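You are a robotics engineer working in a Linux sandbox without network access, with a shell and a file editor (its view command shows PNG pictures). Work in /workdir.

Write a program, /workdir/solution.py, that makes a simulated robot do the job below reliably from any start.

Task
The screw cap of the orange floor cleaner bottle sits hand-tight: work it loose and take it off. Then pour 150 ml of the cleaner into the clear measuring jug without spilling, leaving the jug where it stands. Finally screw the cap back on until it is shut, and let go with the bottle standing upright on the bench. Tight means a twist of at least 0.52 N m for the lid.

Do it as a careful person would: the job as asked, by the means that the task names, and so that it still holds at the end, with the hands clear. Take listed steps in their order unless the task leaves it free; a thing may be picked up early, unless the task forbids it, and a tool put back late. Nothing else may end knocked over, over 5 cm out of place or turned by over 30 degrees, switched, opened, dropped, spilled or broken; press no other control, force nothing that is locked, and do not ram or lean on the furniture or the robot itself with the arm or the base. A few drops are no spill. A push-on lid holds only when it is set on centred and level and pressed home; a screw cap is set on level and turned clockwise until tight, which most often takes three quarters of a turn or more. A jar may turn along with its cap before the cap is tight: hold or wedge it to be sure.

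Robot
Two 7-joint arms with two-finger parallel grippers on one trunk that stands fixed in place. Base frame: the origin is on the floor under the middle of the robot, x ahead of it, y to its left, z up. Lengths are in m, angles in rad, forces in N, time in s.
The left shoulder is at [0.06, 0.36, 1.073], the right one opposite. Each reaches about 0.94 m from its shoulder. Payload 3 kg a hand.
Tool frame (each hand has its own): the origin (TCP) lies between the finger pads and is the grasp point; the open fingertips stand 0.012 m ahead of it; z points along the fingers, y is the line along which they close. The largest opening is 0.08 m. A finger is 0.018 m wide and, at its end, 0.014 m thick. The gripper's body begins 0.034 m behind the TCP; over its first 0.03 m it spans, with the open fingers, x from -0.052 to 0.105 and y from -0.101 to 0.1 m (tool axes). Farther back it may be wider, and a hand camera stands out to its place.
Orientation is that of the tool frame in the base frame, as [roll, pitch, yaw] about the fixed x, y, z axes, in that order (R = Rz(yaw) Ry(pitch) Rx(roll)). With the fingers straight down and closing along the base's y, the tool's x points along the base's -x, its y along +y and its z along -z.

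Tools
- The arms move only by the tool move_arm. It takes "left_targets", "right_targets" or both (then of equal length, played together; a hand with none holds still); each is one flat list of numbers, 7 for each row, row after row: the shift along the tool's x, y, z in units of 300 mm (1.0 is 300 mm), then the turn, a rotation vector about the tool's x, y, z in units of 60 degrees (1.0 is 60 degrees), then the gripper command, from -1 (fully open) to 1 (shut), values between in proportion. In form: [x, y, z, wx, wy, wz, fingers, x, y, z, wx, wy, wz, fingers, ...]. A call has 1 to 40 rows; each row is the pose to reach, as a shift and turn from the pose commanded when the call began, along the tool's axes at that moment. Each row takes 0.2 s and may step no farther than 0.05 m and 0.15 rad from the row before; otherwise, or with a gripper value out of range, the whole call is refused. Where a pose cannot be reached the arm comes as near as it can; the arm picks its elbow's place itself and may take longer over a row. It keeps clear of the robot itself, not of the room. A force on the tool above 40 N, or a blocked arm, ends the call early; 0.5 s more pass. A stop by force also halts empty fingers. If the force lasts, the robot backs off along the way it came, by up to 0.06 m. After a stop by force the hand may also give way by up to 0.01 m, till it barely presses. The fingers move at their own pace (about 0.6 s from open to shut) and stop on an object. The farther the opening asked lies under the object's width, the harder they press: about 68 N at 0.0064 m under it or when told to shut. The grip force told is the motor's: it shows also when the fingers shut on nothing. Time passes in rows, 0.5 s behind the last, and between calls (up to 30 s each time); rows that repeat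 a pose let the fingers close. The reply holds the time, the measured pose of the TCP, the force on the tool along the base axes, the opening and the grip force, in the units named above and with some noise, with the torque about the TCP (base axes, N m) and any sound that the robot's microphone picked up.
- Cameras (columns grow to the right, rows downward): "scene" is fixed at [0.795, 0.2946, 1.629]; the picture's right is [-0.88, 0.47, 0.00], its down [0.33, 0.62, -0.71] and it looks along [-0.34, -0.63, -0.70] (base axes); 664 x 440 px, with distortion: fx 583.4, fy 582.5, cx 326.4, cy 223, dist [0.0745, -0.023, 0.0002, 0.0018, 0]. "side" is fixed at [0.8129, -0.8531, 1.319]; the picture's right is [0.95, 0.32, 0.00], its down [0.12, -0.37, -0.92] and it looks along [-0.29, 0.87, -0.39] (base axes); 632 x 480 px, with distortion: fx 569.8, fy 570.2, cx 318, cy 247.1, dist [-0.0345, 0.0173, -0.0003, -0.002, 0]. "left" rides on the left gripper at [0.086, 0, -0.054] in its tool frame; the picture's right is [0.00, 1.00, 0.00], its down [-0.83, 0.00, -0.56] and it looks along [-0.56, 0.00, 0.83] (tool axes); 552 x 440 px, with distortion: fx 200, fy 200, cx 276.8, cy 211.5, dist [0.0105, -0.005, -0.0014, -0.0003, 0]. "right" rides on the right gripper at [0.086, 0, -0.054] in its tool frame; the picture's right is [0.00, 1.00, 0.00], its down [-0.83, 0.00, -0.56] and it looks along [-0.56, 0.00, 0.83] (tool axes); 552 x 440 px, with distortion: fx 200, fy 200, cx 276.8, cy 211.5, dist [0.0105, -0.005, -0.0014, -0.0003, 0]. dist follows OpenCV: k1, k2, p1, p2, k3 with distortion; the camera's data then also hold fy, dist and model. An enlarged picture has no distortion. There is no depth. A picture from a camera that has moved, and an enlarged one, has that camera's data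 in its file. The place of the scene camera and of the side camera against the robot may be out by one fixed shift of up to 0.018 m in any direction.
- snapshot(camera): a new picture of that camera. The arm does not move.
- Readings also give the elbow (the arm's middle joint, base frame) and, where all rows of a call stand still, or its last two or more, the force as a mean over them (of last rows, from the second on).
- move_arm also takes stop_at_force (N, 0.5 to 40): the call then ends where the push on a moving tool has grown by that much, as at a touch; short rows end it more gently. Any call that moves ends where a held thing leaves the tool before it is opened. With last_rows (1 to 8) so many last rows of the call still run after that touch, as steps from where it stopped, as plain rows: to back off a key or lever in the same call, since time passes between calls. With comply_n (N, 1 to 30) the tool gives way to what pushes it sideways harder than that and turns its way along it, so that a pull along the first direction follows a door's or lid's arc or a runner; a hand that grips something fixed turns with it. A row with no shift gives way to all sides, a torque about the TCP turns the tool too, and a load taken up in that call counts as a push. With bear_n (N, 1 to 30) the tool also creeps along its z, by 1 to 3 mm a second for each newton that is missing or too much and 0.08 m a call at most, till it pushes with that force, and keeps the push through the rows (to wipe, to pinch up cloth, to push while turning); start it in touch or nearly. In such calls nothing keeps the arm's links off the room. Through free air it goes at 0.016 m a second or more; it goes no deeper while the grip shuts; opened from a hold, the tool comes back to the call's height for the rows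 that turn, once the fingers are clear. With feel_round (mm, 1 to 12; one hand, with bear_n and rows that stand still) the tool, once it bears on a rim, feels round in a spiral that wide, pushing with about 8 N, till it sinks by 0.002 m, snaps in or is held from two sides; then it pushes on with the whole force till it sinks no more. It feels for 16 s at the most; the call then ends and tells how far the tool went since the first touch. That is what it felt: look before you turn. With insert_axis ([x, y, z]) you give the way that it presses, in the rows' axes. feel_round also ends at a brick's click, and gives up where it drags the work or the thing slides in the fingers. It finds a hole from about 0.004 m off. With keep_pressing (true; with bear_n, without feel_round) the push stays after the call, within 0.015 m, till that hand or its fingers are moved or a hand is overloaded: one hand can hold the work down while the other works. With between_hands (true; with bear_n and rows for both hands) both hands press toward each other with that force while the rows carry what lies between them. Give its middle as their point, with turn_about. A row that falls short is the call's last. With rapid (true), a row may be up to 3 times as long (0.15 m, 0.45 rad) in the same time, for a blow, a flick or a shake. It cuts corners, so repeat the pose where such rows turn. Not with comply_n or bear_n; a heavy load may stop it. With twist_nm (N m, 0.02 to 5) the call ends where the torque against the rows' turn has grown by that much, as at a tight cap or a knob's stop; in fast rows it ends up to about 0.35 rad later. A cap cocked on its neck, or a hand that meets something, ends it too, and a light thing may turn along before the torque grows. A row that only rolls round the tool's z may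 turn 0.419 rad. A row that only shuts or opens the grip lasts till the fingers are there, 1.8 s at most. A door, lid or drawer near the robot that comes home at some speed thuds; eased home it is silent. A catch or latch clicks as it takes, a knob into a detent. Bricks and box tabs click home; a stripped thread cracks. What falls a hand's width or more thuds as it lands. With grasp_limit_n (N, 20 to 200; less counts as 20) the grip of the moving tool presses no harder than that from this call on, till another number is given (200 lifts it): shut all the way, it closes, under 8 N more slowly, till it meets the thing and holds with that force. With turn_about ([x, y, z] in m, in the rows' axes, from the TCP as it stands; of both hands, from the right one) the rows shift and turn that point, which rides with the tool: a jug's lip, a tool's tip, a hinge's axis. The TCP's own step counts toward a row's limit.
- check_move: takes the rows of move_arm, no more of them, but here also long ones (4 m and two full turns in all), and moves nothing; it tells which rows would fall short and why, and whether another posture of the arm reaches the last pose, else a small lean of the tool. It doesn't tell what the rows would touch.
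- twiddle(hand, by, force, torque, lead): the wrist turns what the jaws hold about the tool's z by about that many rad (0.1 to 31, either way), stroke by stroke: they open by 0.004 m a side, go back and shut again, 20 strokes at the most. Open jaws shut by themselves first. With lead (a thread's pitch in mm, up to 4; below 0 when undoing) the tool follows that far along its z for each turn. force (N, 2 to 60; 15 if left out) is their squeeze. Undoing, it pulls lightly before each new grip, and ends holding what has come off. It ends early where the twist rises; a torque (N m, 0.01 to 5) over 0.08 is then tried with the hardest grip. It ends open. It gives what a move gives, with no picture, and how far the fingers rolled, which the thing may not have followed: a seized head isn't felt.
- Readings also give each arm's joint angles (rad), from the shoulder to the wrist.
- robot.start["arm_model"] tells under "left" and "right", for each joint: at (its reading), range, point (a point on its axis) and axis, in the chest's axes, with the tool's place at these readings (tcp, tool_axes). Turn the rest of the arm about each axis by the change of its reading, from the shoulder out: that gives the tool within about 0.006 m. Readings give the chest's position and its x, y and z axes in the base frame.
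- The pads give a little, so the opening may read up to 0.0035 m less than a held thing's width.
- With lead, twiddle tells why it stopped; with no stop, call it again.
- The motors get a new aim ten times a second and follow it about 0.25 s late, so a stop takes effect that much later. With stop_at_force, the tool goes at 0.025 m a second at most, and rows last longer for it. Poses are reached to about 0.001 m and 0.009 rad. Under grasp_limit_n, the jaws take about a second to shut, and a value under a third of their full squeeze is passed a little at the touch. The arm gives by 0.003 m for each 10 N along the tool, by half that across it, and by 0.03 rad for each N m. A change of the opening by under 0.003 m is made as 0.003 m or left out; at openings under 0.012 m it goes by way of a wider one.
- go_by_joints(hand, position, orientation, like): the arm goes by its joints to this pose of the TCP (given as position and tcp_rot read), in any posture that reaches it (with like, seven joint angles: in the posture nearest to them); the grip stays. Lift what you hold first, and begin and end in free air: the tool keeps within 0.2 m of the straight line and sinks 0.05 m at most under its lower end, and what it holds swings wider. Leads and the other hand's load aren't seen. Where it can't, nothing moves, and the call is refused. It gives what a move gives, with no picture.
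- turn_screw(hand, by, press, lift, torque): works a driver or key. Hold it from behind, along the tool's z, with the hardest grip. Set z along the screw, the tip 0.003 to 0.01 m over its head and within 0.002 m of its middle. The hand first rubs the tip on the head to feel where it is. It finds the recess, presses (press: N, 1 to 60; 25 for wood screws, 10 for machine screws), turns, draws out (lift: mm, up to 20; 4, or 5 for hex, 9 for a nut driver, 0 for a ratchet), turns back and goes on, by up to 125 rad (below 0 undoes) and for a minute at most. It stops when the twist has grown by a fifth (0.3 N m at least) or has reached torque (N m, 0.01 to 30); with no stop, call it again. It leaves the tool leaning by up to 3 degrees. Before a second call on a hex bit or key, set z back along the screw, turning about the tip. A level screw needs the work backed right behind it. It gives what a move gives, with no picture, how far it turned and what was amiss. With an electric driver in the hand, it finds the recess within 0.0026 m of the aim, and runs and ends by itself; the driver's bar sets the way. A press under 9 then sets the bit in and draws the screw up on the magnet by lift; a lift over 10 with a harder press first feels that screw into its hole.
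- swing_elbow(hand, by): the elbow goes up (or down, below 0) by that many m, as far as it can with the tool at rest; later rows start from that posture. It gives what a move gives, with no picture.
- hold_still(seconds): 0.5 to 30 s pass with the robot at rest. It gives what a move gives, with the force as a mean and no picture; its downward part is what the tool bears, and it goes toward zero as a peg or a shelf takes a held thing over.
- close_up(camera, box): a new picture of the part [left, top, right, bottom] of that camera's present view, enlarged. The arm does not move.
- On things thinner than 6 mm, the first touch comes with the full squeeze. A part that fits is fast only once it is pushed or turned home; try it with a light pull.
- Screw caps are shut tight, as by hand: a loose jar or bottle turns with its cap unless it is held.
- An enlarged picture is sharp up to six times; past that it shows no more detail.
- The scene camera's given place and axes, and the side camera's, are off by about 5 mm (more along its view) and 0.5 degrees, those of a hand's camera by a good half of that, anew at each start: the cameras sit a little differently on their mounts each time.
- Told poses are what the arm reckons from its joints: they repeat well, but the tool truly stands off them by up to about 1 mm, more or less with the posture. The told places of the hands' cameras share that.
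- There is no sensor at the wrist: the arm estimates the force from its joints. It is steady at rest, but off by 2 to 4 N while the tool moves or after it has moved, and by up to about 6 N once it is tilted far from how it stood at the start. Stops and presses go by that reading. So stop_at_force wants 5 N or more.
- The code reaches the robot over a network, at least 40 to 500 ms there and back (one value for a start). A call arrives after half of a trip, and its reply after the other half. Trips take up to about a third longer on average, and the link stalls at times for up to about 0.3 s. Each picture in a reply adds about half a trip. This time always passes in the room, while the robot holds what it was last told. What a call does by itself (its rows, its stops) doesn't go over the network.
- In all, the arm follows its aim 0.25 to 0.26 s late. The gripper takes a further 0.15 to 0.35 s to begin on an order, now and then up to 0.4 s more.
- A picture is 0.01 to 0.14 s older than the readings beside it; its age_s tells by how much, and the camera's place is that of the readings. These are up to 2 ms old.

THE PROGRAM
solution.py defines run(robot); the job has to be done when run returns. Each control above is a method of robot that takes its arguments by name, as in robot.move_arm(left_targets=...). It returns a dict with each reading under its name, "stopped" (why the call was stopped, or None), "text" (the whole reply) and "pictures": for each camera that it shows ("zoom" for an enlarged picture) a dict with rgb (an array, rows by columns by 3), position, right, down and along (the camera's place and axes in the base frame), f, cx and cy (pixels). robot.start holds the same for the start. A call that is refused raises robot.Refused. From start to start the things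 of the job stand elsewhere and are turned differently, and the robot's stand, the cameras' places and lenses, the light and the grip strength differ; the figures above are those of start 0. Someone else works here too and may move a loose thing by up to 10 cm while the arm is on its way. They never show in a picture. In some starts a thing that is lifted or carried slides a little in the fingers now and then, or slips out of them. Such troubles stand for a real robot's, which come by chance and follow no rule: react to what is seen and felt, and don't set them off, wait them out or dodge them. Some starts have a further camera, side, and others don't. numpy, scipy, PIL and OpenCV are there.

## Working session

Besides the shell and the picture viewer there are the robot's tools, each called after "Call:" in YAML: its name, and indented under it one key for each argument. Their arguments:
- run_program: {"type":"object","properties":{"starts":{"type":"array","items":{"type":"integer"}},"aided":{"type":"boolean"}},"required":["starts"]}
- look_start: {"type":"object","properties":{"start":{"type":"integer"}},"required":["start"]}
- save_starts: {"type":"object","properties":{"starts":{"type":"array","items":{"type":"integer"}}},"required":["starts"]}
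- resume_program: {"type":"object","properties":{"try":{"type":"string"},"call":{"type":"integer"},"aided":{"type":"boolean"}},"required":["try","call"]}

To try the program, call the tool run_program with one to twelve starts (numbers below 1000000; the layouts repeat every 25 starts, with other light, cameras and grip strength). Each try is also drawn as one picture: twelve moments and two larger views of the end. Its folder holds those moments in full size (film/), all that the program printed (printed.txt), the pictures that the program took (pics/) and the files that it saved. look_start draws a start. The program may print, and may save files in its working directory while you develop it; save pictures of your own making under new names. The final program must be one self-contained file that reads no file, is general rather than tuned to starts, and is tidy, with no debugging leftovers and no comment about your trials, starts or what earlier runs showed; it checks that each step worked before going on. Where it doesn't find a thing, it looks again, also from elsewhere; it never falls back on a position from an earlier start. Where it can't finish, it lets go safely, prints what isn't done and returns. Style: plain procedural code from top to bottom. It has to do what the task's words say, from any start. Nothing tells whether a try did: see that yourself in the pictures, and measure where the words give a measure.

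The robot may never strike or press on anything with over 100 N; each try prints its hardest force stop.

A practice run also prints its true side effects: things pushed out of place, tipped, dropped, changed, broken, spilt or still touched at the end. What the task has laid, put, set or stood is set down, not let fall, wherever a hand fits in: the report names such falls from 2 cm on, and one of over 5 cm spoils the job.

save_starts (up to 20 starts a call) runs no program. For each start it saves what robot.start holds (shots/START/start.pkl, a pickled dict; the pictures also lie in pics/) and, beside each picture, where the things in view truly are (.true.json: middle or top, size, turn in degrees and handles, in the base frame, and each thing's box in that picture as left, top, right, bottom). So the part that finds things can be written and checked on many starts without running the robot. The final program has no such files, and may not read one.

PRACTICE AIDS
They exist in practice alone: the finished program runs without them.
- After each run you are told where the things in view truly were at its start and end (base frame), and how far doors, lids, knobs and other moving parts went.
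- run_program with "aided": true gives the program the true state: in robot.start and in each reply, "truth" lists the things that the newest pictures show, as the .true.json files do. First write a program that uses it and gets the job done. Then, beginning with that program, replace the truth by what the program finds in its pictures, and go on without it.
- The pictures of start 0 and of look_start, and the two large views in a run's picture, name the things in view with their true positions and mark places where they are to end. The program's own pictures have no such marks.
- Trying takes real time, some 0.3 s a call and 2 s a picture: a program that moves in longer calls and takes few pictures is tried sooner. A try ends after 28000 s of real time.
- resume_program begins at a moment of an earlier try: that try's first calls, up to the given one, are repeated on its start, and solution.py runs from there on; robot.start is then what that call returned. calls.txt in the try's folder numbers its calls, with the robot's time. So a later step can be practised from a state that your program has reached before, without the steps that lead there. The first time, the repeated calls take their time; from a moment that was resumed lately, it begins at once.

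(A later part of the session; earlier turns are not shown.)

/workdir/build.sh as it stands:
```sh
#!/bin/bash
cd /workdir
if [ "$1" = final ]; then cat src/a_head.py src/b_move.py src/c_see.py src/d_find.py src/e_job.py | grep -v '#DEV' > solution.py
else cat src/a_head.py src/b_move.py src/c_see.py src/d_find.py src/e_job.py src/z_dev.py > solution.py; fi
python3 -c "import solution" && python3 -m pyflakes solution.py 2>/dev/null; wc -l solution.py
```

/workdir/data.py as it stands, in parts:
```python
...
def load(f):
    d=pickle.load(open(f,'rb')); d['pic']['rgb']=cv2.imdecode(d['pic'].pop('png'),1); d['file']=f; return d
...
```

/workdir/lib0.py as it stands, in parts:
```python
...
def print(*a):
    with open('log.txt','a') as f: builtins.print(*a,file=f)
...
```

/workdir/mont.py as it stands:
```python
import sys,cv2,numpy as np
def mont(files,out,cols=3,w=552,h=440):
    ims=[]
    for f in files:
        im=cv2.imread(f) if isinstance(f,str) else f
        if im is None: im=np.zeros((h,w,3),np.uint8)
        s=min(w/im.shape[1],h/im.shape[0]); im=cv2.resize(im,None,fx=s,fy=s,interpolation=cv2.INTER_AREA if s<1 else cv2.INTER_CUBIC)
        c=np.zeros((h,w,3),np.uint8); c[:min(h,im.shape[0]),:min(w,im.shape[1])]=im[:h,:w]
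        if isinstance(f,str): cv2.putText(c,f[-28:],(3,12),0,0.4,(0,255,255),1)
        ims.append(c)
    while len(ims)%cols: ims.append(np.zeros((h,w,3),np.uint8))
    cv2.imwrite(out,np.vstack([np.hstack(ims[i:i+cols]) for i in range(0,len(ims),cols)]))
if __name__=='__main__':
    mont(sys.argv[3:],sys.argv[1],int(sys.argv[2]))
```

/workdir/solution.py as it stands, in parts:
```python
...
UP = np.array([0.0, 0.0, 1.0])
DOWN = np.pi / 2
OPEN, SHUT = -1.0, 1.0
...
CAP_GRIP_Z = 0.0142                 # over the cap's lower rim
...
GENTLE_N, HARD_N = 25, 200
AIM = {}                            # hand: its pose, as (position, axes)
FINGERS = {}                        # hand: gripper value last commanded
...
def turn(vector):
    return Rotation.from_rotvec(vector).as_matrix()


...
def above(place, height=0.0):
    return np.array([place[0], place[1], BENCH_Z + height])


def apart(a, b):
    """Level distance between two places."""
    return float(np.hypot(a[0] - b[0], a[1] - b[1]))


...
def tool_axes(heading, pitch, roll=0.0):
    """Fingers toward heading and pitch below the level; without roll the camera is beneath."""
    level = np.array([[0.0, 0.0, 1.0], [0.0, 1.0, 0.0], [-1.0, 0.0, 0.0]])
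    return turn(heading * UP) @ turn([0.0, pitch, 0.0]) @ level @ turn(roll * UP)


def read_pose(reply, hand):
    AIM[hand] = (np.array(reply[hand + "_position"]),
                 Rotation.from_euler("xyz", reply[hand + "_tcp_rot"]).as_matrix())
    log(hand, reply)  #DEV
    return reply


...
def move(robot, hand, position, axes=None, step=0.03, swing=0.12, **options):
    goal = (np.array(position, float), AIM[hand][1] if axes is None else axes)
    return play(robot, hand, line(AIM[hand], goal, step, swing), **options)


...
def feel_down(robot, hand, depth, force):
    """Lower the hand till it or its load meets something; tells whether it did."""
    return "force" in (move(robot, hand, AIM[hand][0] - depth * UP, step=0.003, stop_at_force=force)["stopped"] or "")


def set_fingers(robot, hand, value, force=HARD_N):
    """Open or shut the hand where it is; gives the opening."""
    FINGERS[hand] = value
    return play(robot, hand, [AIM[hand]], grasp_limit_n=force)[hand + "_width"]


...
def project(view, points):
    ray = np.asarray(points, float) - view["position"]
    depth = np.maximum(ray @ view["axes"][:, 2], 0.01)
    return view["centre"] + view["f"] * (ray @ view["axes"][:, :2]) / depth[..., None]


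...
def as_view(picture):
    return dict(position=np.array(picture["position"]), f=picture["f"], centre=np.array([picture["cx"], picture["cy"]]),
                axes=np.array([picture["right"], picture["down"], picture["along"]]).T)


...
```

```bash
cd /workdir && python3 sm.py runs/018_*; echo; tail -32 runs/018_start21/log.txt | cut -c1-270; echo; tail -26 runs/018_start1/log.txt | cut -c1-270
```

```text
018_start1 edge 0.558 neck[0.7,0.2,0.0] neck[0.7,0.1,0.1] z0.3/0.63 roll-4.4 41:grip0.55[-0.9,-2.5,1.3] 44:grip0.57[-0.2,-2.8,1.7] 56 TROUBLE row 1 steps farther than a row can; nothing moved
018_start17 edge 0.604 neck[0.6,1.1,0.1] neck[0.5,0.9,0.1] z0.3/0.63 roll-4.7 R-heard: 'thud'} 38:grip0.56[1.9,-3.9,2.2] 41:grip0.54[3.0,-2.6,1.6] 44:grip0.56[2.8,-1.0,1.9] 47:grip0.54[3.4,0.4,1.5] 50:grip0.54[4.5,-2.2,2.4] 53:grip0.59[5.0,-4.9,2.1] onset 91.0 149ml neck[1.6,0.9,0.0] inhand[0.0,0.4,1.4] 90 ONRIM inhand[0.4,-0.3,1.0] 91 ONRIM inhand[1.1,-0.6,1.1] 92 ONRIM 92 TROUBLE the cap does not slide onto the neck
018_start18 edge 0.65 neck[0.6,-1.6,-0.0] neck[0.6,-1.4,-0.0] z0.2/0.63 roll-4.7 onset 89.5 149ml neck[1.1,-1.3,0.0] inhand[-0.2,-0.3,0.8] z3.0/0.67 roll4.7 z0.0/0.62
018_start2 edge 0.652 5:bottle0.64[-4.1,-0.7,0.0] 7:bottle0.66[-4.5,-0.5,0.0] 8:bottle0.68[-11.1,3.5,0.0] 10:bottle0.67[-5.9,2.4,0.0] neck[-0.1,-0.1,0.0] neck[-0.1,0.2,0.0] z0.2/0.61 roll-4.7 26:jug0.47[-0.0,-12.0] 44:grip0.57[-0.2,-2.7,2.1] 47:grip0.58[-0.0,-3.3,1.8] 50:grip0.58[0.2,-4.9,2.0] onset 89.5 148ml neck[0.1,0.4,0.0] inhand[-0.2,1.0,0.3] z3.1/0.67 roll4.7 z0.0/0.61
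018_start21 edge 0.6 neck[0.3,0.1,-0.0] neck[0.2,0.1,-0.0] z0.4/0.64 roll-4.4 20 TROUBLE row 1 steps farther than a row can; nothing moved R-LOST@[0.6091,-0.2977,1.0798] R-heard: 'thud, thud'}
018_start5 edge 0.65 neck[-0.3,0.9,0.0] neck[-0.3,1.0,0.0] z0.4/0.64 roll-4.5 L-LOST@[0.7891,0.2881,0.8996] 42:grip0.59[-0.5,0.5,0.1] 45:grip0.56[-0.2,-0.4,0.8] 48:grip0.60[-0.1,-0.9,1.0] onset 89.5 148ml neck[-0.1,1.0,0.0] inhand[-1.2,1.3,3.5] 94 ONRIM inhand[-0.3,0.7,2.7] 95 ONRIM inhand[-0.1,0.7,2.7] 96 ONRIM 96 TROUBLE the cap does not slide onto the neck
018_start8 edge 0.556 neck[0.3,0.0,0.0] neck[0.2,-0.0,0.0] z0.4/0.61 roll-4.4 41:grip0.57[-0.5,-2.2,0.3] 44:grip0.59[-0.1,-5.0,1.6] onset 91.0 R-heard: 'thud'} 147ml neck[1.0,0.7,0.0] inhand[0.1,0.6,2.0] 95 ONRIM inhand[0.1,0.2,1.7] 96 ONRIM inhand[0.5,0.4,1.7] 97 ONRIM 97 TROUBLE the cap does not slide onto the neck
018_start9 edge 0.602 neck[-0.2,-0.7,0.0] neck[-0.3,-0.6,0.0] z0.2/0.62 roll-4.2 26:grip0.54[0.2,0.6,2.4] 29:grip0.51[0.8,0.3,2.1] 32:grip0.49[0.6,-0.0,2.6] 35:grip0.49[0.8,-0.9,2.8] 38:grip0.50[0.5,-1.8,2.9] 41:grip0.51[-0.0,-0.4,3.1] 44:grip0.54[-0.5,0.0,2.3] 47:grip0.59[0.7,0.2,3.0] 50:grip0.60[0.9,0.9,3.0] 53:grip0.58[-0.3,1.1,3.0] onset 89.5 148ml neck[-0.5,-0.6,0.0] inhand[-0.1,-0.7,-0.1] z2.9/0.64 roll4.7 z-0.3/0.64

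L t=99 p=[0.7384, 0.2862, 1.0353] F=[-0.6, 0.5, 0.4] Tz=0.00 w=0.0384 q=[-0.1, 0.5, 0.2, 1.5, -0.1, 1.2, -1.3] 
L t=100 p=[0.7384, 0.286, 1.035] F=[-0.5, 1.0, 0.3] Tz=0.00 w=0.0384 q=[-0.1, 0.5, 0.2, 1.5, -0.1, 1.2, -1.3] 
L t=103 p=[0.7391, 0.2857, 0.8003] F=[-1.3, 0.8, 1.0] Tz=0.34 w=0.0384 q=[-0.0, 0.8, 0.2, 1.6, -0.2, 0.7, -1.3] 
L t=104 p=[0.739, 0.2858, 0.8005] F=[-1.1, 0.8, 1.0] Tz=0.33 w=0.0384 q=[-0.0, 0.8, 0.2, 1.6, -0.2, 0.7, -1.3] 
L t=108 p=[0.739, 0.2851, 0.7755] F=[-1.6, 1.0, 1.7] Tz=0.05 w=0.0384 q=[-0.0, 0.8, 0.2, 1.6, -0.2, 0.7, -1.3] stopped in row 15 (left hand): the force on the tool changed by as much as was asked; the commanded pose now l
L t=109 p=[0.7387, 0.2856, 0.7753] F=[-1.6, 1.2, 0.9] Tz=0.05 w=0.0796 q=[-0.0, 0.8, 0.2, 1.6, -0.2, 0.7, -1.3] 
L t=110 p=[0.7387, 0.2856, 0.8603] F=[-0.1, 0.1, -0.5] Tz=0.01 w=0.0796 q=[-0.1, 0.7, 0.2, 1.7, -0.2, 0.8, -1.3] 
L t=113 p=[0.7386, 0.287, 1.0999] F=[-2.5, -0.1, -1.4] Tz=-0.11 w=0.0796 q=[-0.1, 0.4, 0.2, 1.4, -0.1, 1.3, -1.3] 
L t=115 p=[0.7085, 0.3163, 1.1198] F=[-0.1, 0.2, 1.0] Tz=0.13 w=0.0796 q=[-0.4, 0.3, 0.3, 1.6, 0.5, 1.3, -1.7] 
R t=116 p=[0.6631, 0.0991, 0.876] F=[-0.3, 2.6, -3.9] Tz=-0.47 w=0.0580 q=[0.6, 0.9, 0.2, 1.7, -2.2, 1.3, -0.6] 
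R t=117 p=[0.6632, 0.0991, 0.8762] F=[-0.2, 2.7, -3.9] Tz=-0.47 w=0.0580 q=[0.6, 0.9, 0.2, 1.7, -2.2, 1.3, -0.6] 
# 16 grip [-0.025, 0.0001, 0.1003] [0.0022, 0.0069, 0.0054] 0.953 OFF [0.1, 0.0, -0.3] yaw 0 tilt 0.4/0
R t=121 p=[0.6628, 0.0965, 1.08] F=[2.0, 3.2, -2.3] Tz=-0.56 w=0.0572 q=[0.6, 0.4, 0.2, 1.8, -2.1, 1.0, -0.8] 
# 17 grip [-0.0303, 0.0008, 0.1003] [-0.0, 0.0566, -0.0095] 0.9204 OFF [0.2, -0.7, 0.2] yaw 0 tilt 2.9/3
R t=129 p=[0.5905, -0.5025, 1.0793] F=[-0.7, 5.4, -4.2] Tz=-0.34 w=0.0560 q=[0.2, -0.0, -0.1, 2.5, -1.9, 1.3, -0.6] 
L t=133 p=[0.6896, -0.1652, 1.118] F=[-0.6, 0.2, 1.2] Tz=0.16 w=0.0796 q=[0.3, 0.8, 0.5, 1.1, 0.3, 1.0, -1.1] 
# 18 jug [0.693, -0.486, 0.76] 0.7086 OFF [0.9, -2.5]
# 19 grip [-0.0408, 0.001, 0.0994] [0.0017, 0.1939, 0.0079] 0.838 OFF [0.7, -1.9, 1.5] yaw 1 tilt 11.2/11
L t=135 p=[0.6899, -0.1657, 0.9879] F=[0.0, 0.2, 2.3] Tz=0.27 w=0.0796 q=[0.1, 0.9, 0.8, 1.4, 0.6, 0.6, -1.6] 
# 20 jug [0.693, -0.494, 0.76] 0.6332 OFF [0.9, -10.5]
# 20 TROUBLE row 1 steps farther than a row can; nothing moved
L t=137 p=[0.69, -0.1655, 0.9877] F=[0.1, 0.3, 2.1] Tz=0.24 w=0.0796 q=[0.1, 0.9, 0.8, 1.4, 0.6, 0.6, -1.6] 
L t=139 p=[0.6898, -0.1649, 1.1598] F=[0.9, 1.4, -0.7] Tz=-0.14 w=0.0796 q=[0.1, 0.7, 0.7, 1.2, 0.6, 0.8, -1.3] 
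R t=140 p=[0.5904, -0.5025, 1.0795] F=[-0.7, 1.2, -4.0] Tz=-0.06 w=0.0560 q=[0.2, -0.0, -0.1, 2.5, -1.9, 1.3, -0.6] 
L t=144 p=[0.7063, 0.32, 1.1184] F=[0.4, 0.1, 0.4] Tz=0.28 w=0.0796 q=[-0.5, 0.3, 0.5, 1.6, 0.4, 1.2, -1.7] 
R t=148 p=[0.6091, -0.2977, 1.0798] F=[-0.8, 1.0, 0.6] Tz=-0.01 w=0.0000 q=[0.3, 0.0, 0.1, 2.5, -2.0, 1.3, -0.6] stopped in row 15 (right hand): the held thing left the tool; the commanded pose is now the measured one EXTRA {'heard': 'thud'}
R t=153 p=[0.6441, 0.1004, 1.0794] F=[0.8, 2.3, 1.9] Tz=-0.40 w=0.0000 q=[0.6, 0.5, 0.3, 1.9, -2.3, 1.3, -0.7]  EXTRA {'heard': 'thud, thud'}
R t=162 p=[0.644, 0.1013, 1.0157] F=[-0.1, 2.1, 4.3] Tz=-0.24 w=0.0000 q=[0.6, 0.6, 0.2, 1.9, -2.3, 1.4, -0.6] 
R t=170 p=[0.6447, 0.1002, 0.9008] F=[1.0, 2.9, 3.6] Tz=-0.51 w=0.0000 q=[0.7, 0.8, 0.2, 1.8, -2.4, 1.5, -0.5] 
R t=178 p=[0.6441, 0.1003, 0.8504] F=[0.5, 3.4, 4.8] Tz=-0.23 w=0.0000 q=[0.7, 1.0, 0.2, 1.7, -2.4, 1.5, -0.5] 
R t=180 p=[0.6442, 0.1003, 0.8501] F=[-2.8, 3.5, 3.8] Tz=-0.42 w=0.0800 q=[0.7, 1.0, 0.2, 1.7, -2.4, 1.5, -0.5] 
R t=182 p=[0.5451, 0.1014, 0.8612] F=[1.4, 4.0, 2.0] Tz=-0.62 w=0.0800 q=[0.7, 0.8, 0.3, 2.0, -2.3, 1.7, -0.4] 

R t=192 p=[0.5348, -0.3665, 0.9381] F=[-0.2, 3.7, -6.9] Tz=-0.39 w=0.0573 q=[0.3, 0.2, 0.1, 2.7, -2.0, 1.5, -1.6] 
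# 43 jug [0.661, -0.278, 0.76] 0.6403 OFF [-2.3, -13.9]
# 44 grip [-0.0302, 0.0018, 0.1016] [-0.0024, -0.0003, 0.0021] 0.5688 OFF [-0.2, -2.8, 1.7] yaw 0 tilt 80.2/80
R t=197 p=[0.535, -0.3654, 0.9401] F=[-0.1, 2.6, -7.3] Tz=-0.43 w=0.0573 q=[0.3, 0.2, 0.1, 2.7, -2.0, 1.5, -1.7] 
# 46 jug [0.661, -0.278, 0.76] 0.6553 OFF [-2.3, -13.9]
# 47 grip [-0.0293, 0.0014, 0.1005] [0.0014, 0.002, 0.002] 0.6188 OFF [-0.7, -1.2, 1.4] yaw -0 tilt 82.7/83
R t=201 p=[0.5356, -0.3663, 0.943] F=[-0.2, 2.7, -7.4] Tz=-0.47 w=0.0573 q=[0.3, 0.2, 0.1, 2.7, -2.1, 1.5, -1.7] 
# 49 jug [0.661, -0.277, 0.76] 0.6524 OFF [-2.3, -12.9]
# 50 grip [-0.0306, 0.0017, 0.1022] [0.0012, -0.0041, 0.0021] 0.627 OFF [-0.1, -2.8, 1.6] yaw -1 tilt 84.6/85
R t=205 p=[0.5357, -0.365, 0.9441] F=[-0.4, 2.3, -8.0] Tz=-0.53 w=0.0573 q=[0.3, 0.2, 0.1, 2.7, -2.0, 1.5, -1.8] 
# 52 jug [0.661, -0.277, 0.76] 0.6541 OFF [-2.3, -12.9]
# 53 grip [-0.0306, 0.0017, 0.1014] [-0.0023, -0.0013, -0.0046] 0.6285 OFF [-0.5, -2.0, 1.6] yaw 0 tilt 86.1/86
R t=210 p=[0.5353, -0.3648, 0.9475] F=[1.4, 2.5, -7.7] Tz=-0.64 w=0.0573 q=[0.3, 0.2, 0.1, 2.7, -2.0, 1.5, -1.8] 
# 55 jug [0.661, -0.278, 0.76] 0.6482 OFF [-2.3, -13.9]
# 56 grip [-0.0406, 0.0028, 0.1111] [-0.0056, -0.1871, 0.0079] 0.6718 OFF [3.8, -9.2, 1.9] yaw 11 tilt 87.8/87
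# 56 TROUBLE row 1 steps farther than a row can; nothing moved
L t=214 p=[0.6638, -0.0134, 0.9601] F=[3.6, -0.3, 0.8] Tz=-0.20 w=0.0801 q=[-0.1, 0.6, 0.6, 1.8, 1.0, 0.7, -2.0] 
L t=217 p=[0.6641, -0.0131, 1.1604] F=[2.6, 0.4, 0.0] Tz=-0.33 w=0.0801 q=[-0.2, 0.3, 0.6, 1.7, 0.9, 0.9, -1.7] 
R t=218 p=[0.5353, -0.3648, 0.9474] F=[1.4, 2.5, -7.5] Tz=-0.63 w=0.0573 q=[0.3, 0.2, 0.1, 2.7, -2.0, 1.5, -1.8] 
L t=221 p=[0.6618, 0.3195, 1.1199] F=[2.9, 0.5, 1.7] Tz=-0.11 w=0.0801 q=[-0.4, 0.1, 0.4, 1.8, 0.6, 1.2, -1.8] 
R t=228 p=[0.6026, 0.103, 1.0912] F=[0.8, 1.3, -6.7] Tz=-0.06 w=0.0573 q=[0.5, 0.3, 0.4, 1.9, -1.9, 1.0, -0.9] 
R t=237 p=[0.6024, 0.1036, 1.0295] F=[2.1, 3.0, -4.2] Tz=-0.01 w=0.0573 q=[0.6, 0.4, 0.3, 1.9, -2.0, 1.1, -0.8] 
R t=246 p=[0.6021, 0.1033, 0.9144] F=[0.2, 1.5, -4.7] Tz=-0.06 w=0.0573 q=[0.6, 0.6, 0.3, 1.9, -2.1, 1.2, -0.7] 
R t=251 p=[0.6026, 0.1028, 0.8708] F=[1.3, 2.8, -5.1] Tz=-0.14 w=0.0573 q=[0.6, 0.7, 0.3, 1.9, -2.2, 1.2, -0.6] stopped in row 23 (right hand): the force on the tool changed by as much as was asked; the commanded pose now 
R t=253 p=[0.6024, 0.1029, 0.871] F=[0.3, 3.0, -2.5] Tz=-0.21 w=0.0801 q=[0.6, 0.7, 0.3, 1.9, -2.2, 1.2, -0.6] 
R t=255 p=[0.5049, 0.1063, 0.919] F=[1.8, 2.2, -2.1] Tz=-0.24 w=0.0801 q=[0.7, 0.5, 0.4, 2.1, -2.0, 1.3, -0.6] 
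```

```bash
cd /workdir && grep -n "neck\|inhand\|cap " runs/018_start5/log.txt | cut -c1-200; awk '/inhand/{f=1} f{print; n++} n>12{exit}' runs/018_start5/log.txt | cut -c1-330; grep -h "neck\|inhand" runs/018_start8/log.txt runs/018_start17/log.txt | cut -c1-200
```

```text
55:# 18 neck [0.7389, 0.0978, 0.988] 0.002 0.8452 [-0.0033, -0.0002, 0.0006, -0.0025, -0.0003, 0.0004] OFF [-0.3, 0.9, 0.0] yaw 0 tilt 0.1/0
58:# 19 neck [0.7389, 0.098, 0.988] 0.0023 0.8518 [-0.0032, -0.0001, -0.0002, -0.0029, -0.0007, 0.0] OFF [-0.3, 1.0, 0.0] yaw -0 tilt 0.1/0
59:# 19 onneck [0.7388, 0.0979, 0.9884] 0.6444 OFF [-0.2, 0.9, 0.4] yaw 1 tilt 0.0/0
198:# 91 neck [0.7361, 0.1018, 0.988] 0.0025 0.8255 [-0.0002, -0.0007, 0.0, -0.0021, 0.0003, 0.0002] OFF [-0.1, 1.0, 0.0] yaw 0 tilt 0.1/0
201:# 92 cap [0.7143, 0.3542, 0.76] 0.9718 OFF [0.3, -0.8, 0.0] yaw -11 tilt 0.0/180
203:# 93 cap [0.7141, 0.3548, 0.76] 0.9775 OFF [0.1, -0.2, 0.0] yaw -9 tilt 0.0/180
212:# 94 inhand [-0.0018, 0.0014, -0.0114] 0.0664 0.7188 OFF [-1.2, 1.3, 3.5] yaw 82 tilt 3.8/180
221:# 95 inhand [-0.0011, 0.0008, -0.0124] 0.068 0.6733 OFF [-0.3, 0.7, 2.7] yaw 82 tilt 3.9/178
230:# 96 inhand [-0.0015, 0.001, -0.0121] 0.0873 0.6866 OFF [-0.1, 0.7, 2.7] yaw 82 tilt 5.0/177
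237:# 96 TROUBLE the cap does not slide onto the neck
# 94 inhand [-0.0018, 0.0014, -0.0114] 0.0664 0.7188 OFF [-1.2, 1.3, 3.5] yaw 82 tilt 3.8/180
L t=343 p=[0.7372, 0.1006, 1.0275] F=[0.5, 3.3, 1.2] Tz=-0.11 w=0.0389 q=[0.2, 0.6, 0.2, 1.4, -0.1, 1.1, -0.2] 
L t=344 p=[0.7372, 0.1006, 1.0275] F=[0.5, 3.3, 1.2] Tz=-0.10 w=0.0389 q=[0.2, 0.6, 0.2, 1.4, -0.1, 1.1, -0.2] 
L t=346 p=[0.737, 0.1007, 1.0236] F=[0.4, 2.3, 2.9] Tz=0.08 w=0.0389 q=[0.2, 0.6, 0.2, 1.4, -0.1, 1.1, -0.2] stopped in row 7 (left hand): the force on the tool changed by as much as was asked; the commanded pose now li
# 94 ONRIM
L t=364 p=[0.7363, 0.1006, 1.0232] F=[2.2, -0.1, 8.0] Tz=-0.03 w=0.0389 q=[0.2, 0.6, 0.2, 1.4, -0.1, 1.1, -0.2] 
L t=365 p=[0.7356, 0.1011, 1.0401] F=[1.0, 2.9, -1.6] Tz=-0.03 w=0.0389 q=[0.2, 0.6, 0.2, 1.4, -0.1, 1.1, -0.2] 
L t=366 p=[0.7359, 0.101, 1.0449] F=[3.1, 4.1, 2.3] Tz=0.02 w=0.0389 q=[0.2, 0.6, 0.2, 1.3, -0.1, 1.3, -0.2] 
L t=367 p=[0.7361, 0.1014, 1.0451] F=[2.7, 4.3, 2.3] Tz=-0.11 w=0.0389 q=[0.2, 0.6, 0.2, 1.3, -0.1, 1.3, -0.2] 
# 95 inhand [-0.0011, 0.0008, -0.0124] 0.068 0.6733 OFF [-0.3, 0.7, 2.7] yaw 82 tilt 3.9/178
L t=369 p=[0.7371, 0.1017, 1.0283] F=[-0.1, 2.4, 1.9] Tz=-0.17 w=0.0389 q=[0.2, 0.6, 0.2, 1.4, -0.1, 1.1, -0.2] 
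L t=370 p=[0.7371, 0.1016, 1.0286] F=[-0.1, 2.2, 2.0] Tz=-0.16 w=0.0389 q=[0.2, 0.6, 0.2, 1.4, -0.1, 1.1, -0.2] 
L t=372 p=[0.7369, 0.1019, 1.023] F=[1.4, 1.8, 1.3] Tz=-0.03 w=0.0389 q=[0.2, 0.6, 0.2, 1.4, -0.1, 1.1, -0.2] stopped in row 8 (left hand): the force on the tool changed by as much as was asked; the commanded pose now li
# 14 neck [0.6452, 0.0971, 0.988] 0.0088 0.834 [0.0034, -0.0004, 0.0027, -0.0032, 0.0008, -0.0001] OFF [0.3, 0.0, 0.0] yaw -0 tilt 0.5/0
# 15 neck [0.6452, 0.0971, 0.988] 0.0084 0.8582 [0.0038, -0.0002, 0.0022, -0.0029, -0.0005, -0.001] OFF [0.2, -0.0, 0.0] yaw -0 tilt 0.5/0
# 15 onneck [0.6451, 0.0971, 0.9884] 0.6137 OFF [0.1, 0.1, 0.4] yaw 0 tilt 0.0/0
# 92 neck [0.6419, 0.1017, 0.988] 0.0006 0.8284 [0.0001, -0.0009, -0.0001, -0.0032, 0.0005, 0.0004] OFF [1.0, 0.7, 0.0] yaw 0 tilt 0.0/0
# 95 inhand [-0.0004, 0.0003, -0.0117] 0.0413 0.7405 OFF [0.1, 0.6, 2.0] yaw -51 tilt 2.4/180
# 96 inhand [-0.0002, 0.0002, -0.0117] 0.0363 0.7118 OFF [0.1, 0.2, 1.7] yaw -51 tilt 2.1/180
# 97 inhand [-0.0007, 0.0006, -0.0118] 0.0526 0.7137 OFF [0.5, 0.4, 1.7] yaw -51 tilt 3.0/179
# 97 TROUBLE the cap does not slide onto the neck
# 14 neck [0.6892, 0.2318, 0.9881] 0.0045 0.8089 [0.0007, -0.0031, 0.0052, -0.0006, -0.0002, -0.0002] OFF [0.6, 1.1, 0.1] yaw -0 tilt 0.3/0
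# 15 neck [0.6892, 0.2319, 0.9881] 0.0032 0.8323 [0.0012, -0.0026, 0.0053, 0.0007, -0.0023, -0.0018] OFF [0.5, 0.9, 0.1] yaw 0 tilt 0.2/0
# 15 onneck [0.6891, 0.232, 0.9883] 0.6334 OFF [0.1, 1.0, 1.3] yaw 0 tilt 0.0/0
# 87 neck [0.6901, 0.2347, 0.988] 0.0052 0.787 [-0.0002, -0.0011, -0.0001, -0.0035, 0.0015, 0.0011] OFF [1.6, 0.9, 0.0] yaw 0 tilt 0.3/0
# 90 inhand [0.0004, -0.0002, -0.0132] 0.0101 0.7007 OFF [0.0, 0.4, 1.4] yaw 17 tilt 0.6/180
# 91 inhand [0.0005, -0.0003, -0.0132] 0.0118 0.7157 OFF [0.4, -0.3, 1.0] yaw 17 tilt 0.7/180
# 92 inhand [0.0004, -0.0002, -0.0133] 0.0092 0.7191 OFF [1.1, -0.6, 1.1] yaw 18 tilt 0.5/180
# 92 TROUBLE the cap does not slide onto the neck
```

```bash
cd /workdir && python3 - <<'E'
import glob,pickle
for r in ('018_start8','018_start17','018_start5'):
    last=None; print(r)
    for f in sorted(glob.glob(f'runs/{r}/p[0-9]*.pkl')):
        d=pickle.load(open(f,'rb')); t=d['truth'].get('lid')
        if t and 'lid' in d['fresh'] and int(f.split('/p')[1][:3])>14 and (t['centre'],t['tilt'])!=last:
            last=(t['centre'],t['tilt']); print('  ',f.split('/')[-1],last,d['aim']['left'][0])
E
grep -A13 "come off" runs/018_start8/log.txt | cut -c1-200;  grep -A13 "come off" runs/018_start17/log.txt | cut -c1-200; grep -h heard runs/018_start{8,17,5}/log.txt | cut -c1-250
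```

```text
018_start8
   p015_study_cap.pkl ([0.645, 0.097, 1.0], 0) [0.6449 0.0973 1.0025]
   p016_sight_grip.pkl ([0.686, 0.315, 1.119], 33) [0.6652 0.3183 1.1194]
   p018_sight_jug.pkl ([0.669, 0.022, 1.12], 39) [0.6484 0.0274 1.1199]
   p019_sight_grip.pkl ([0.669, 0.022, 1.119], 39) [0.6484 0.0274 1.1199]
   p020_sight_jug.pkl ([0.668, 0.021, 0.961], 60) [0.6479 0.0255 0.9599]
   p080_jug_picture.pkl ([0.668, 0.021, 0.961], 61) [0.6479 0.0255 0.9599]
   p081_jug_picture.pkl ([0.642, 0.375, 0.772], 180) [0.6479 0.0255 0.9599]
   p095_set_cap_on.pkl ([0.642, 0.102, 1.043], 180) [0.6421 0.1025 1.0447]
   p096_set_cap_on.pkl ([0.642, 0.102, 1.044], 180) [0.6419 0.1022 1.0454]
   p097_set_cap_on.pkl ([0.641, 0.102, 1.044], 179) [0.6417 0.1022 1.0455]
018_start17
   p015_study_cap.pkl ([0.689, 0.231, 0.999], 0) [0.6893 0.2318 1.0023]
   p016_sight_grip.pkl ([0.731, 0.452, 1.117], 32) [0.7101 0.453  1.12  ]
   p018_sight_jug.pkl ([0.764, 0.304, 1.117], 37) [0.744  0.3066 1.1197]
   p020_sight_jug.pkl ([0.764, 0.303, 0.958], 57) [0.7438 0.3064 0.9606]
   p021_jug_picture.pkl ([0.75, 0.358, 0.772], 180) [0.7438 0.3064 0.9606]
   p082_find_cap.pkl ([0.739, 0.42, 0.772], 180) [0.7394 0.4202 1.0896]
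   p090_set_cap_on.pkl ([0.69, 0.234, 1.043], 180) [0.6897 0.2346 1.0456]
   p091_set_cap_on.pkl ([0.69, 0.235, 1.043], 180) [0.6901 0.2349 1.0452]
   p092_set_cap_on.pkl ([0.689, 0.235, 1.042], 180) [0.6898 0.2345 1.0444]
018_start5
   p015_sight_bottle.pkl ([0.739, 0.097, 0.999], 0) [0.7368 0.0993 1.07  ]
   p017_look_from_both_sides.pkl ([0.739, 0.098, 1.0], 0) [0.735  0.0982 1.0705]
   p019_study_cap.pkl ([0.739, 0.097, 1.0], 0) [0.7389 0.0978 1.0021]
   p020_sight_grip.pkl ([0.714, 0.355, 0.772], 180) [0.7585 0.3175 1.1194]
   p094_set_cap_on.pkl ([0.737, 0.102, 1.042], 180) [0.7369 0.1023 1.0449]
   p095_set_cap_on.pkl ([0.736, 0.101, 1.042], 178) [0.7361 0.1014 1.0451]
   p096_set_cap_on.pkl ([0.735, 0.101, 1.042], 177) [0.7356 0.1013 1.0449]
L t=93 p=[0.6455, 0.0974, 1.0106] F=[0.9, 0.7, -0.2] Tz=-0.15 w=0.0392 q=[0.4, 0.3, 0.0, 1.8, -0.0, 1.0, 1.7] it has come off its thread and is still held EXTRA {'fingers rolled': -4.363, 'strokes': 2
L t=94 p=[0.6455, 0.0974, 1.0105] F=[0.8, 0.7, -0.1] Tz=-0.16 w=0.0392 q=[0.4, 0.3, 0.0, 1.8, -0.0, 1.0, 1.7] 
L t=96 p=[0.6449, 0.0973, 1.0358] F=[-0.6, -0.4, -1.0] Tz=-0.22 w=0.0392 q=[0.4, 0.3, 0.0, 1.7, -0.0, 1.1, 1.7] 
L t=96 p=[0.6449, 0.0973, 1.0354] F=[-0.6, -0.3, -1.1] Tz=-0.21 w=0.0392 q=[0.4, 0.3, 0.0, 1.7, -0.0, 1.1, 1.7] 
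L t=101 p=[0.6445, 0.0969, 1.0346] F=[-1.0, -0.1, -0.2] Tz=0.10 w=0.0392 q=[0.3, 0.3, 0.2, 1.7, -0.1, 1.1, 0.1] 
L t=104 p=[0.6966, 0.2886, 1.0348] F=[-1.5, 0.1, -1.4] Tz=0.05 w=0.0392 q=[-0.1, 0.3, 0.2, 1.7, -0.1, 1.1, -1.3] 
L t=105 p=[0.6966, 0.2885, 1.035] F=[-1.5, 0.0, -1.5] Tz=0.05 w=0.0392 q=[-0.1, 0.3, 0.2, 1.7, -0.1, 1.1, -1.3] 
L t=108 p=[0.6949, 0.2885, 0.7998] F=[-0.9, 0.0, -0.5] Tz=0.28 w=0.0385 q=[-0.0, 0.7, 0.2, 1.8, -0.2, 0.6, -1.3] 
L t=109 p=[0.6949, 0.2886, 0.8] F=[-0.8, 0.0, -0.5] Tz=0.30 w=0.0385 q=[-0.0, 0.7, 0.2, 1.8, -0.2, 0.6, -1.3] 
L t=112 p=[0.6951, 0.2888, 0.7758] F=[0.4, 0.4, -0.6] Tz=0.04 w=0.0385 q=[-0.0, 0.7, 0.2, 1.8, -0.2, 0.6, -1.3] stopped in row 14 (left hand): the force on the tool changed by as much as was asked; th
L t=114 p=[0.6951, 0.2888, 0.7758] F=[0.3, 0.7, -0.8] Tz=0.06 w=0.0801 q=[-0.0, 0.7, 0.2, 1.8, -0.2, 0.6, -1.3] 
L t=115 p=[0.6951, 0.2885, 0.8603] F=[0.0, 1.3, -0.3] Tz=-0.03 w=0.0801 q=[-0.1, 0.6, 0.2, 1.9, -0.1, 0.7, -1.3] 
L t=117 p=[0.6947, 0.2898, 1.1003] F=[-0.3, -0.3, -0.6] Tz=-0.11 w=0.0801 q=[-0.1, 0.3, 0.2, 1.6, -0.1, 1.2, -1.4] 
L t=119 p=[0.6652, 0.3183, 1.1194] F=[-0.7, 0.2, -1.6] Tz=0.03 w=0.0801 q=[-0.3, 0.2, 0.2, 1.8, 0.6, 1.2, -1.8] 
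L t=94 p=[0.6883, 0.2312, 1.011] F=[0.0, 0.2, -1.1] Tz=-0.15 w=0.0391 q=[0.3, 0.3, -0.1, 1.8, 0.1, 1.0, 1.8] it has come off its thread and is still held EXTRA {'fingers rolled': -4.712, 'strokes': 3}
L t=96 p=[0.6883, 0.2312, 1.011] F=[0.0, 0.1, -1.2] Tz=-0.15 w=0.0391 q=[0.3, 0.3, -0.1, 1.8, 0.1, 1.0, 1.8] 
L t=98 p=[0.6889, 0.2319, 1.0346] F=[0.4, -0.5, -0.4] Tz=-0.09 w=0.0391 q=[0.3, 0.3, -0.1, 1.7, 0.1, 1.1, 1.8] 
L t=99 p=[0.6888, 0.2319, 1.0346] F=[0.4, -0.5, -0.3] Tz=-0.10 w=0.0391 q=[0.3, 0.3, -0.1, 1.7, 0.1, 1.1, 1.8] 
L t=103 p=[0.6892, 0.2322, 1.0348] F=[0.7, -0.4, -0.2] Tz=0.05 w=0.0391 q=[0.1, 0.3, 0.1, 1.7, -0.0, 1.1, 0.1] 
L t=108 p=[0.7407, 0.4219, 1.035] F=[0.2, 1.8, -0.2] Tz=0.11 w=0.0391 q=[-0.2, 0.4, 0.1, 1.5, -0.1, 1.2, -1.6] 
L t=108 p=[0.7406, 0.4218, 1.0351] F=[0.2, 1.8, -0.1] Tz=0.12 w=0.0391 q=[-0.2, 0.4, 0.1, 1.5, -0.1, 1.2, -1.6] 
L t=111 p=[0.74, 0.4218, 0.8003] F=[0.3, 1.0, -1.3] Tz=0.11 w=0.0391 q=[-0.2, 0.8, 0.1, 1.6, -0.1, 0.7, -1.5] 
L t=112 p=[0.74, 0.4219, 0.8005] F=[0.3, 1.2, -1.3] Tz=0.11 w=0.0391 q=[-0.2, 0.8, 0.1, 1.6, -0.1, 0.7, -1.5] 
L t=116 p=[0.7402, 0.4214, 0.7759] F=[0.1, 0.0, 1.9] Tz=0.11 w=0.0391 q=[-0.2, 0.8, 0.1, 1.6, -0.1, 0.7, -1.5] stopped in row 14 (left hand): the force on the tool changed by as much as was asked; the
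L t=117 p=[0.7402, 0.4214, 0.7759] F=[0.3, 0.0, 1.5] Tz=0.10 w=0.0800 q=[-0.2, 0.8, 0.1, 1.6, -0.1, 0.7, -1.5] 
L t=119 p=[0.7398, 0.4216, 0.8603] F=[0.4, 0.6, -0.1] Tz=-0.04 w=0.0800 q=[-0.2, 0.7, 0.1, 1.7, -0.1, 0.8, -1.5] 
L t=121 p=[0.7395, 0.4212, 1.0998] F=[0.0, 0.5, 0.4] Tz=-0.14 w=0.0800 q=[-0.2, 0.4, 0.2, 1.4, -0.1, 1.3, -1.6] 
L t=123 p=[0.7101, 0.453, 1.12] F=[-1.0, 0.8, -1.0] Tz=0.04 w=0.0800 q=[-0.5, 0.4, 0.2, 1.5, 0.5, 1.4, -1.9] 
R t=221 p=[0.5354, -0.3342, 0.9514] F=[2.8, -0.9, -4.0] Tz=0.09 w=0.0576 q=[0.4, 0.2, 0.1, 2.7, -2.0, 1.5, -1.9]  EXTRA {'heard': 'thud'}
R t=142 p=[0.6722, -0.0854, 1.0089] F=[-0.3, -2.7, -2.2] Tz=0.56 w=0.0586 q=[0.5, 0.4, 0.2, 2.1, -2.0, 1.2, -1.3]  EXTRA {'heard': 'thud'}
L t=129 p=[0.7891, 0.2881, 0.8996] F=[1.5, 1.6, 1.1] Tz=0.07 w=0.0288 q=[-0.0, 0.8, 0.2, 1.4, -0.2, 1.0, -1.3] stopped in row 7 (left hand): the held thing left the tool; the commanded pose is now the measured one EXTRA {'heard': 'thud'}
```

```bash
cd /workdir && grep -E " 11[1-7]\.[0-9] s" runs/018_start8/calls.txt; grep -E " 11[4-9]\.[0-9] s" runs/018_start17/calls.txt; cat > t_head.py <<'E'

def lid(robot, tag):
    r = robot.snapshot(camera="left")
    t = [t for t in r["truth"] if t["name"] == "lid"]
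    print(tag, np.round((np.array(t[0]["centre"]) - AIM["left"][0]) * 1000, 1) if t else None, t[0]["tilt"] if t else None, t[0]["yaw"] if t else None, "z", round(AIM["left"][0][2] - 0.76, 4))

def begin(robot, left=SHUT):
    for hand in ("left", "right"):
        read_pose(robot.start, hand)
        FINGERS[hand] = SHUT
    FINGERS["left"] = left
    return AIM["left"][0].copy(), AIM["left"][1].copy()
E
./build.sh && cat t_head.py >> solution.py && cat >> solution.py <<'E'

def run(robot):
    p0, R0 = begin(robot)
    robot.close_up(camera="left", box=[200, 240, 350, 360])
    print(set_fingers(robot, "left", OPEN)); lid(robot, "open")
    robot.close_up(camera="left", box=[140, 220, 340, 380])
    move(robot, "left", p0 + 0.05 * UP); lid(robot, "up")
    robot.close_up(camera="left", box=[140, 220, 340, 380])
    for cam, pic in (("scene", robot.snapshot(camera="scene")["pictures"]["scene"]),):
        u = project(as_view(pic), AIM["left"][0]); robot.close_up(camera=cam, box=[int(u[0]-55), int(u[1]-37), int(u[0]+55), int(u[1]+37)])
    move(robot, "left", p0 + 0.003 * UP)
    r = move(robot, "left", p0 - 0.005 * UP, step=0.002, stop_at_force=5); print(r["stopped"]); lid(robot, "pressed")
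    move(robot, "left", p0 + 0.015 * UP); lid(robot, "up")
E
```

```text
58 112.1 s move_arm
59 113.7 s move_arm
60 115.0 s move_arm
61 117.4 s move_arm
58 115.6 s move_arm
59 117.4 s move_arm
60 118.9 s move_arm
1130 solution.py
```

Call:
resume_program:
  try: "014_start5"
  call: 75
  aided: true

```text
start 5: the program ran to its end; ended at 145 s after 14 calls; force stops 0; side effects: floor cleaner is still touched; floor cleaner/cap is still touched; picture: runs/019_start5/film.png
truly, at the start (base frame, m): floor cleaner bottle middle [0.724, -0.037, 0.884], turned 110.0 degrees; measuring jug middle [0.835, -0.227, 0.832], turned -5.0 degrees; lid middle [0.724, -0.037, 0.999], turned 110.0 degrees
truly, at the end (base frame, m): floor cleaner bottle middle [0.737, 0.096, 0.884], turned 178.0 degrees; measuring jug middle [0.835, -0.227, 0.832], turned -5.0 degrees; lid middle [0.767, 0.285, 0.789], turned -54.0 degrees; returned shampoo bottle middle [0.965, 0.385, 0.85], turned -90.0 degrees; returned shampoo flip lid middle [0.965, 0.385, 0.945], turned to -0.0 degrees (shut 0.0, open 150.0); hand scanner middle [1.04, 0.14, 0.844], turned 90.0 degrees; scanner trigger middle [1.042, 0.14, 0.866], slid to -0.0 (shut 0.0, open 0.005); ticket printer middle [1.099, 0.505, 0.802], turned -90.0 degrees; price checker middle [1.19, 0.31, 0.86], turned -70.0 degrees; shampoo bottle middle [1.103, -0.03, 0.784], turned -90.0 degrees; printer lid middle [1.149, 0.505, 0.859], turned to -0.0 degrees (shut 0.0, open 105.0)
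truly, parts that move: returned shampoo flip lid turns from 0 (shut) to 150 (open) degrees: -0 at the start, -0 to -0 on the way, -0 at the end; scanner trigger slides from 0 (shut) to 5 (open) mm: -0 at the start, -0 to -0 on the way, -0 at the end; printer lid turns from 0 (shut) to 105 (open) degrees: -0 at the start, -0 to -0 on the way, -0 at the end
0.0799
open [-19.8  -1.5  -0.9] 4 -54.0 z 0.0149
up [-19.2  -1.6  -1.2] 4 -54.0 z 0.0652
stopped in row 6 (left hand): the force on the tool changed by as much as was asked; the commanded pose now lies on the row's line, as far along as the tool got
pressed [-19.1  -1.4  -1.5] 4 -54.0 z 0.0145
up [-19.5  -1.6  -0.3] 4 -54.0 z 0.0293
```

```bash
cd /workdir && ls runs/019_start5/pics | grep png && python3 - <<'E'
import glob,cv2
from mont import mont
fs=[f for f in sorted(glob.glob('runs/019_start5/pics/*zoom*.png'))]
mont([cv2.convertScaleAbs(cv2.imread(f),alpha=1.5) for f in fs],'v/a.png',2,700,560)
E
```

```text
096_zoom.png
098_left.png
099_zoom.png
102_left.png
103_zoom.png
104_scene.png
105_zoom.png
108_left.png
110_left.png
```

View /workdir/v/a.png

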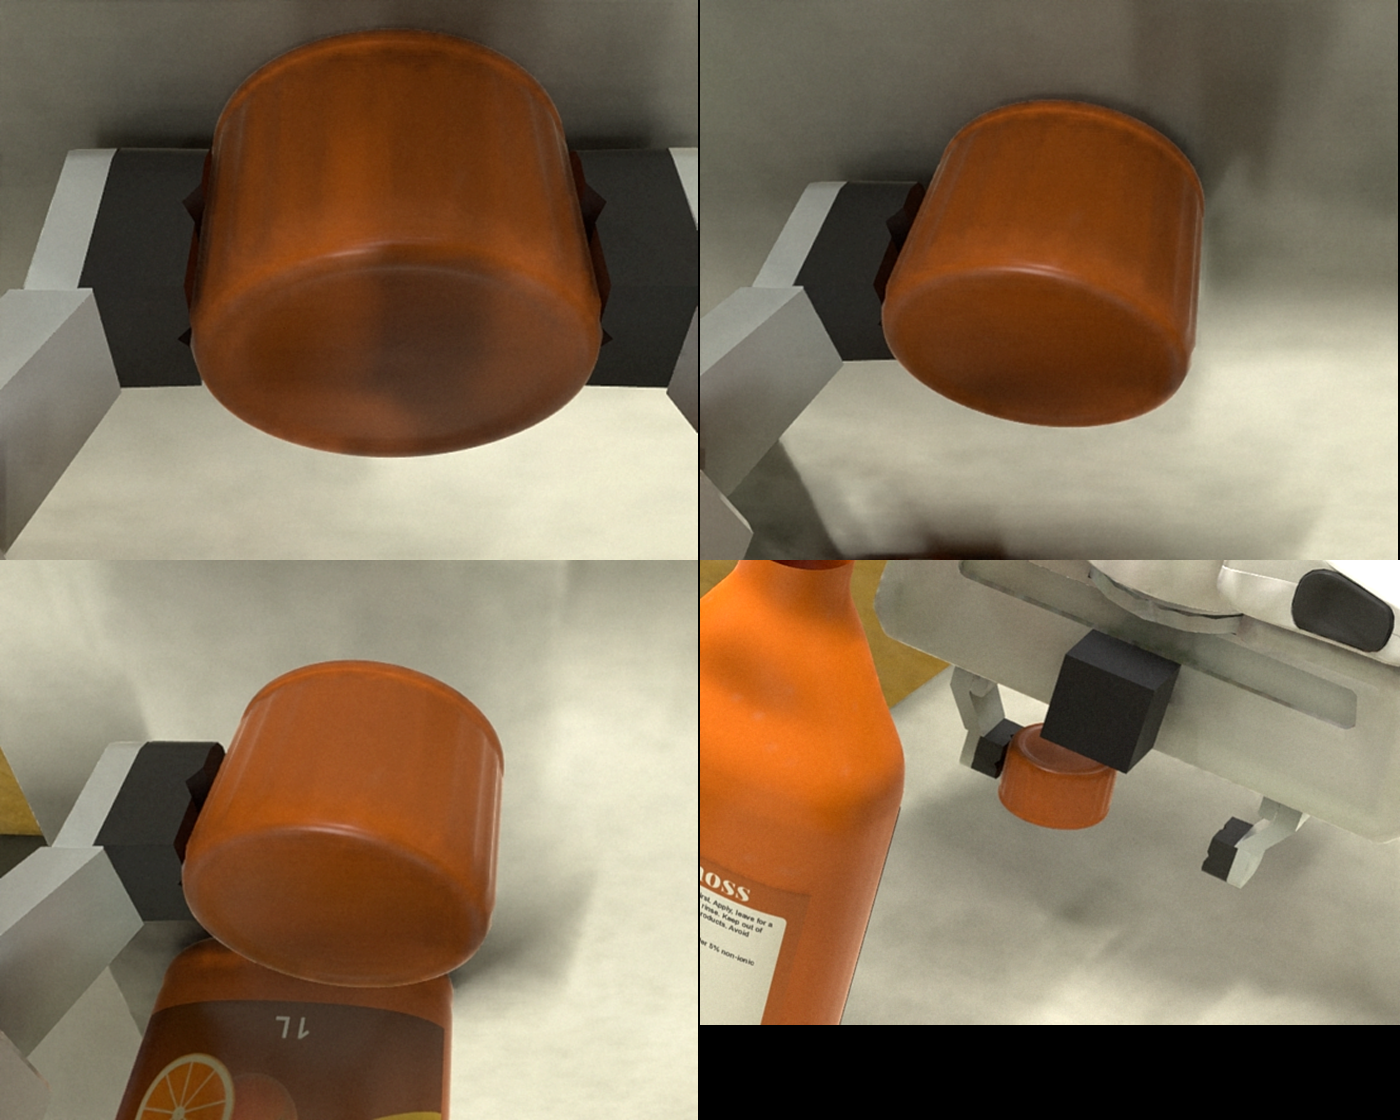

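```bash
cd /workdir && tail -2 runs/017_start5/calls.txt; ./build.sh && cat t_head.py >> solution.py && cat >> solution.py <<'E'

def where(robot):
    t = [t for t in robot.snapshot(camera="left")["truth"] if t["name"] == "lid"][0]
    return above(t["centre"]), t

def run(robot):
    p0, R0 = begin(robot, OPEN)
    place, t = where(robot)
    for offset in (0.0, 0.005):
        marks = ""
        for k in range(26):
            axes = tool_axes(-1.5 + np.radians(1.4 * k), DOWN)
            goal = above(place, CAP_GRIP_Z) + offset * axes[:, 0]
            move(robot, "left", goal, axes, step=0.01)
            w = set_fingers(robot, "left", SHUT, HARD_N)
            set_fingers(robot, "left", OPEN)
            new, t = where(robot)
            stuck = apart(new, place) > 0.012
            marks += " %.1f%s" % (w * 1000, "*" if stuck else "")
            if stuck:
                for lean in (0.3, -0.25, 0.45):
                    move(robot, "left", goal + 0.015 * UP, axes @ turn([0, -lean, 0]))
                    feel_down(robot, "left", 0.016, 5)
                    z = AIM["left"][0][2] - 0.76
                    move(robot, "left", goal + 0.03 * UP, axes)
                    new, t = where(robot)
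                    marks += "(%.2f z%.4f %s)" % (lean, z, t["centre"][2])
                    if t["centre"][2] < 0.78:
                        break
                else:
                    print(offset, marks); return
                move(robot, "left", above(new, 0.045))
            place = new
        print(offset, marks)
E
```

```text
81 141.7 s move_arm
82 141.9 s snapshot
1130 solution.py
```

Call:
resume_program:
  try: "017_start5"
  call: 82
  aided: true

```text
start 5: the program ran to its end; ended at 391 s after 209 calls; force stops 0; side effects: floor cleaner is still touched; picture: runs/020_start5/film.png
truly, at the start (base frame, m): floor cleaner bottle middle [0.724, -0.037, 0.884], turned 110.0 degrees; measuring jug middle [0.835, -0.227, 0.832], turned -5.0 degrees; lid middle [0.724, -0.037, 0.999], turned 110.0 degrees
truly, at the end (base frame, m): floor cleaner bottle middle [0.739, 0.093, 0.885], turned 178.0 degrees; measuring jug middle [0.835, -0.227, 0.832], turned -5.0 degrees; lid middle [0.835, 0.217, 0.772], turned 126.0 degrees; returned shampoo bottle middle [0.965, 0.385, 0.85], turned -90.0 degrees; hand scanner middle [1.04, 0.14, 0.844], turned 90.0 degrees; scanner trigger middle [1.042, 0.14, 0.866], slid to -0.0 (shut 0.0, open 0.005); returned shampoo flip lid middle [0.965, 0.385, 0.945], turned to -0.0 degrees (shut 0.0, open 150.0); shampoo bottle middle [1.103, -0.03, 0.784], turned -90.0 degrees; price checker middle [1.19, 0.31, 0.86], turned -70.0 degrees; ticket printer middle [1.099, 0.505, 0.802], turned -90.0 degrees; shampoo bottle middle [1.111, -0.111, 0.784], turned -87.0 degrees
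truly, parts that move: scanner trigger slides from 0 (shut) to 5 (open) mm: -0 at the start, -0 to -0 on the way, -0 at the end; returned shampoo flip lid turns from 0 (shut) to 150 (open) degrees: -0 at the start, -0 to -0 on the way, -0 at the end; printer power key slides from 0 (shut) to 2 (open) mm: -0 at the start, -0 to -0 on the way, -0 at the end; printer lid turns from 0 (shut) to 105 (open) degrees: -0 at the start, -0 to -0 on the way, -0 at the end; check scale tare button slides from 0 (shut) to 2 (open) mm: -0 at the start, -0 to -0 on the way, -0 at the end
0.0  37.8 38.2 38.2 38.2 38.2 38.5 38.5 38.5 38.5 38.9 38.9 38.9 38.9 38.9 38.9 38.9 38.9 38.5 38.5 38.5 38.2 38.2 38.2 38.2 38.2 38.5
0.005  38.5 38.2 38.2 38.2 38.2 38.2 38.5 38.5 38.5 38.5 38.9 38.9 38.9 38.9 38.9 38.9 38.9 38.9 38.5 38.5 38.2 38.2 38.2 38.2 38.2 38.5
```

```bash
cd /workdir && sed -n 44,60p runs/018_start17/calls.txt; ./build.sh && cat t_head.py >> solution.py && cat >> solution.py <<'E'

def run(robot):
    p0, R0 = begin(robot)
    lid(robot, "held")
    print(set_fingers(robot, "left", -0.3)); lid(robot, "open")
    print(set_fingers(robot, "left", OPEN)); lid(robot, "open")
E
```

```text
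44 66.6 s move_arm
45 69.1 s move_arm
46 70.6 s move_arm
47 74.1 s move_arm
48 94.3 s twiddle
49 95.7 s move_arm
50 97.8 s move_arm
51 98.6 s move_arm
52 99.8 s hold_still
53 103.4 s move_arm
54 107.5 s move_arm
55 108.3 s move_arm
56 111.4 s move_arm
57 112.3 s move_arm
58 115.6 s move_arm
59 117.4 s move_arm
60 118.9 s move_arm
1130 solution.py
```

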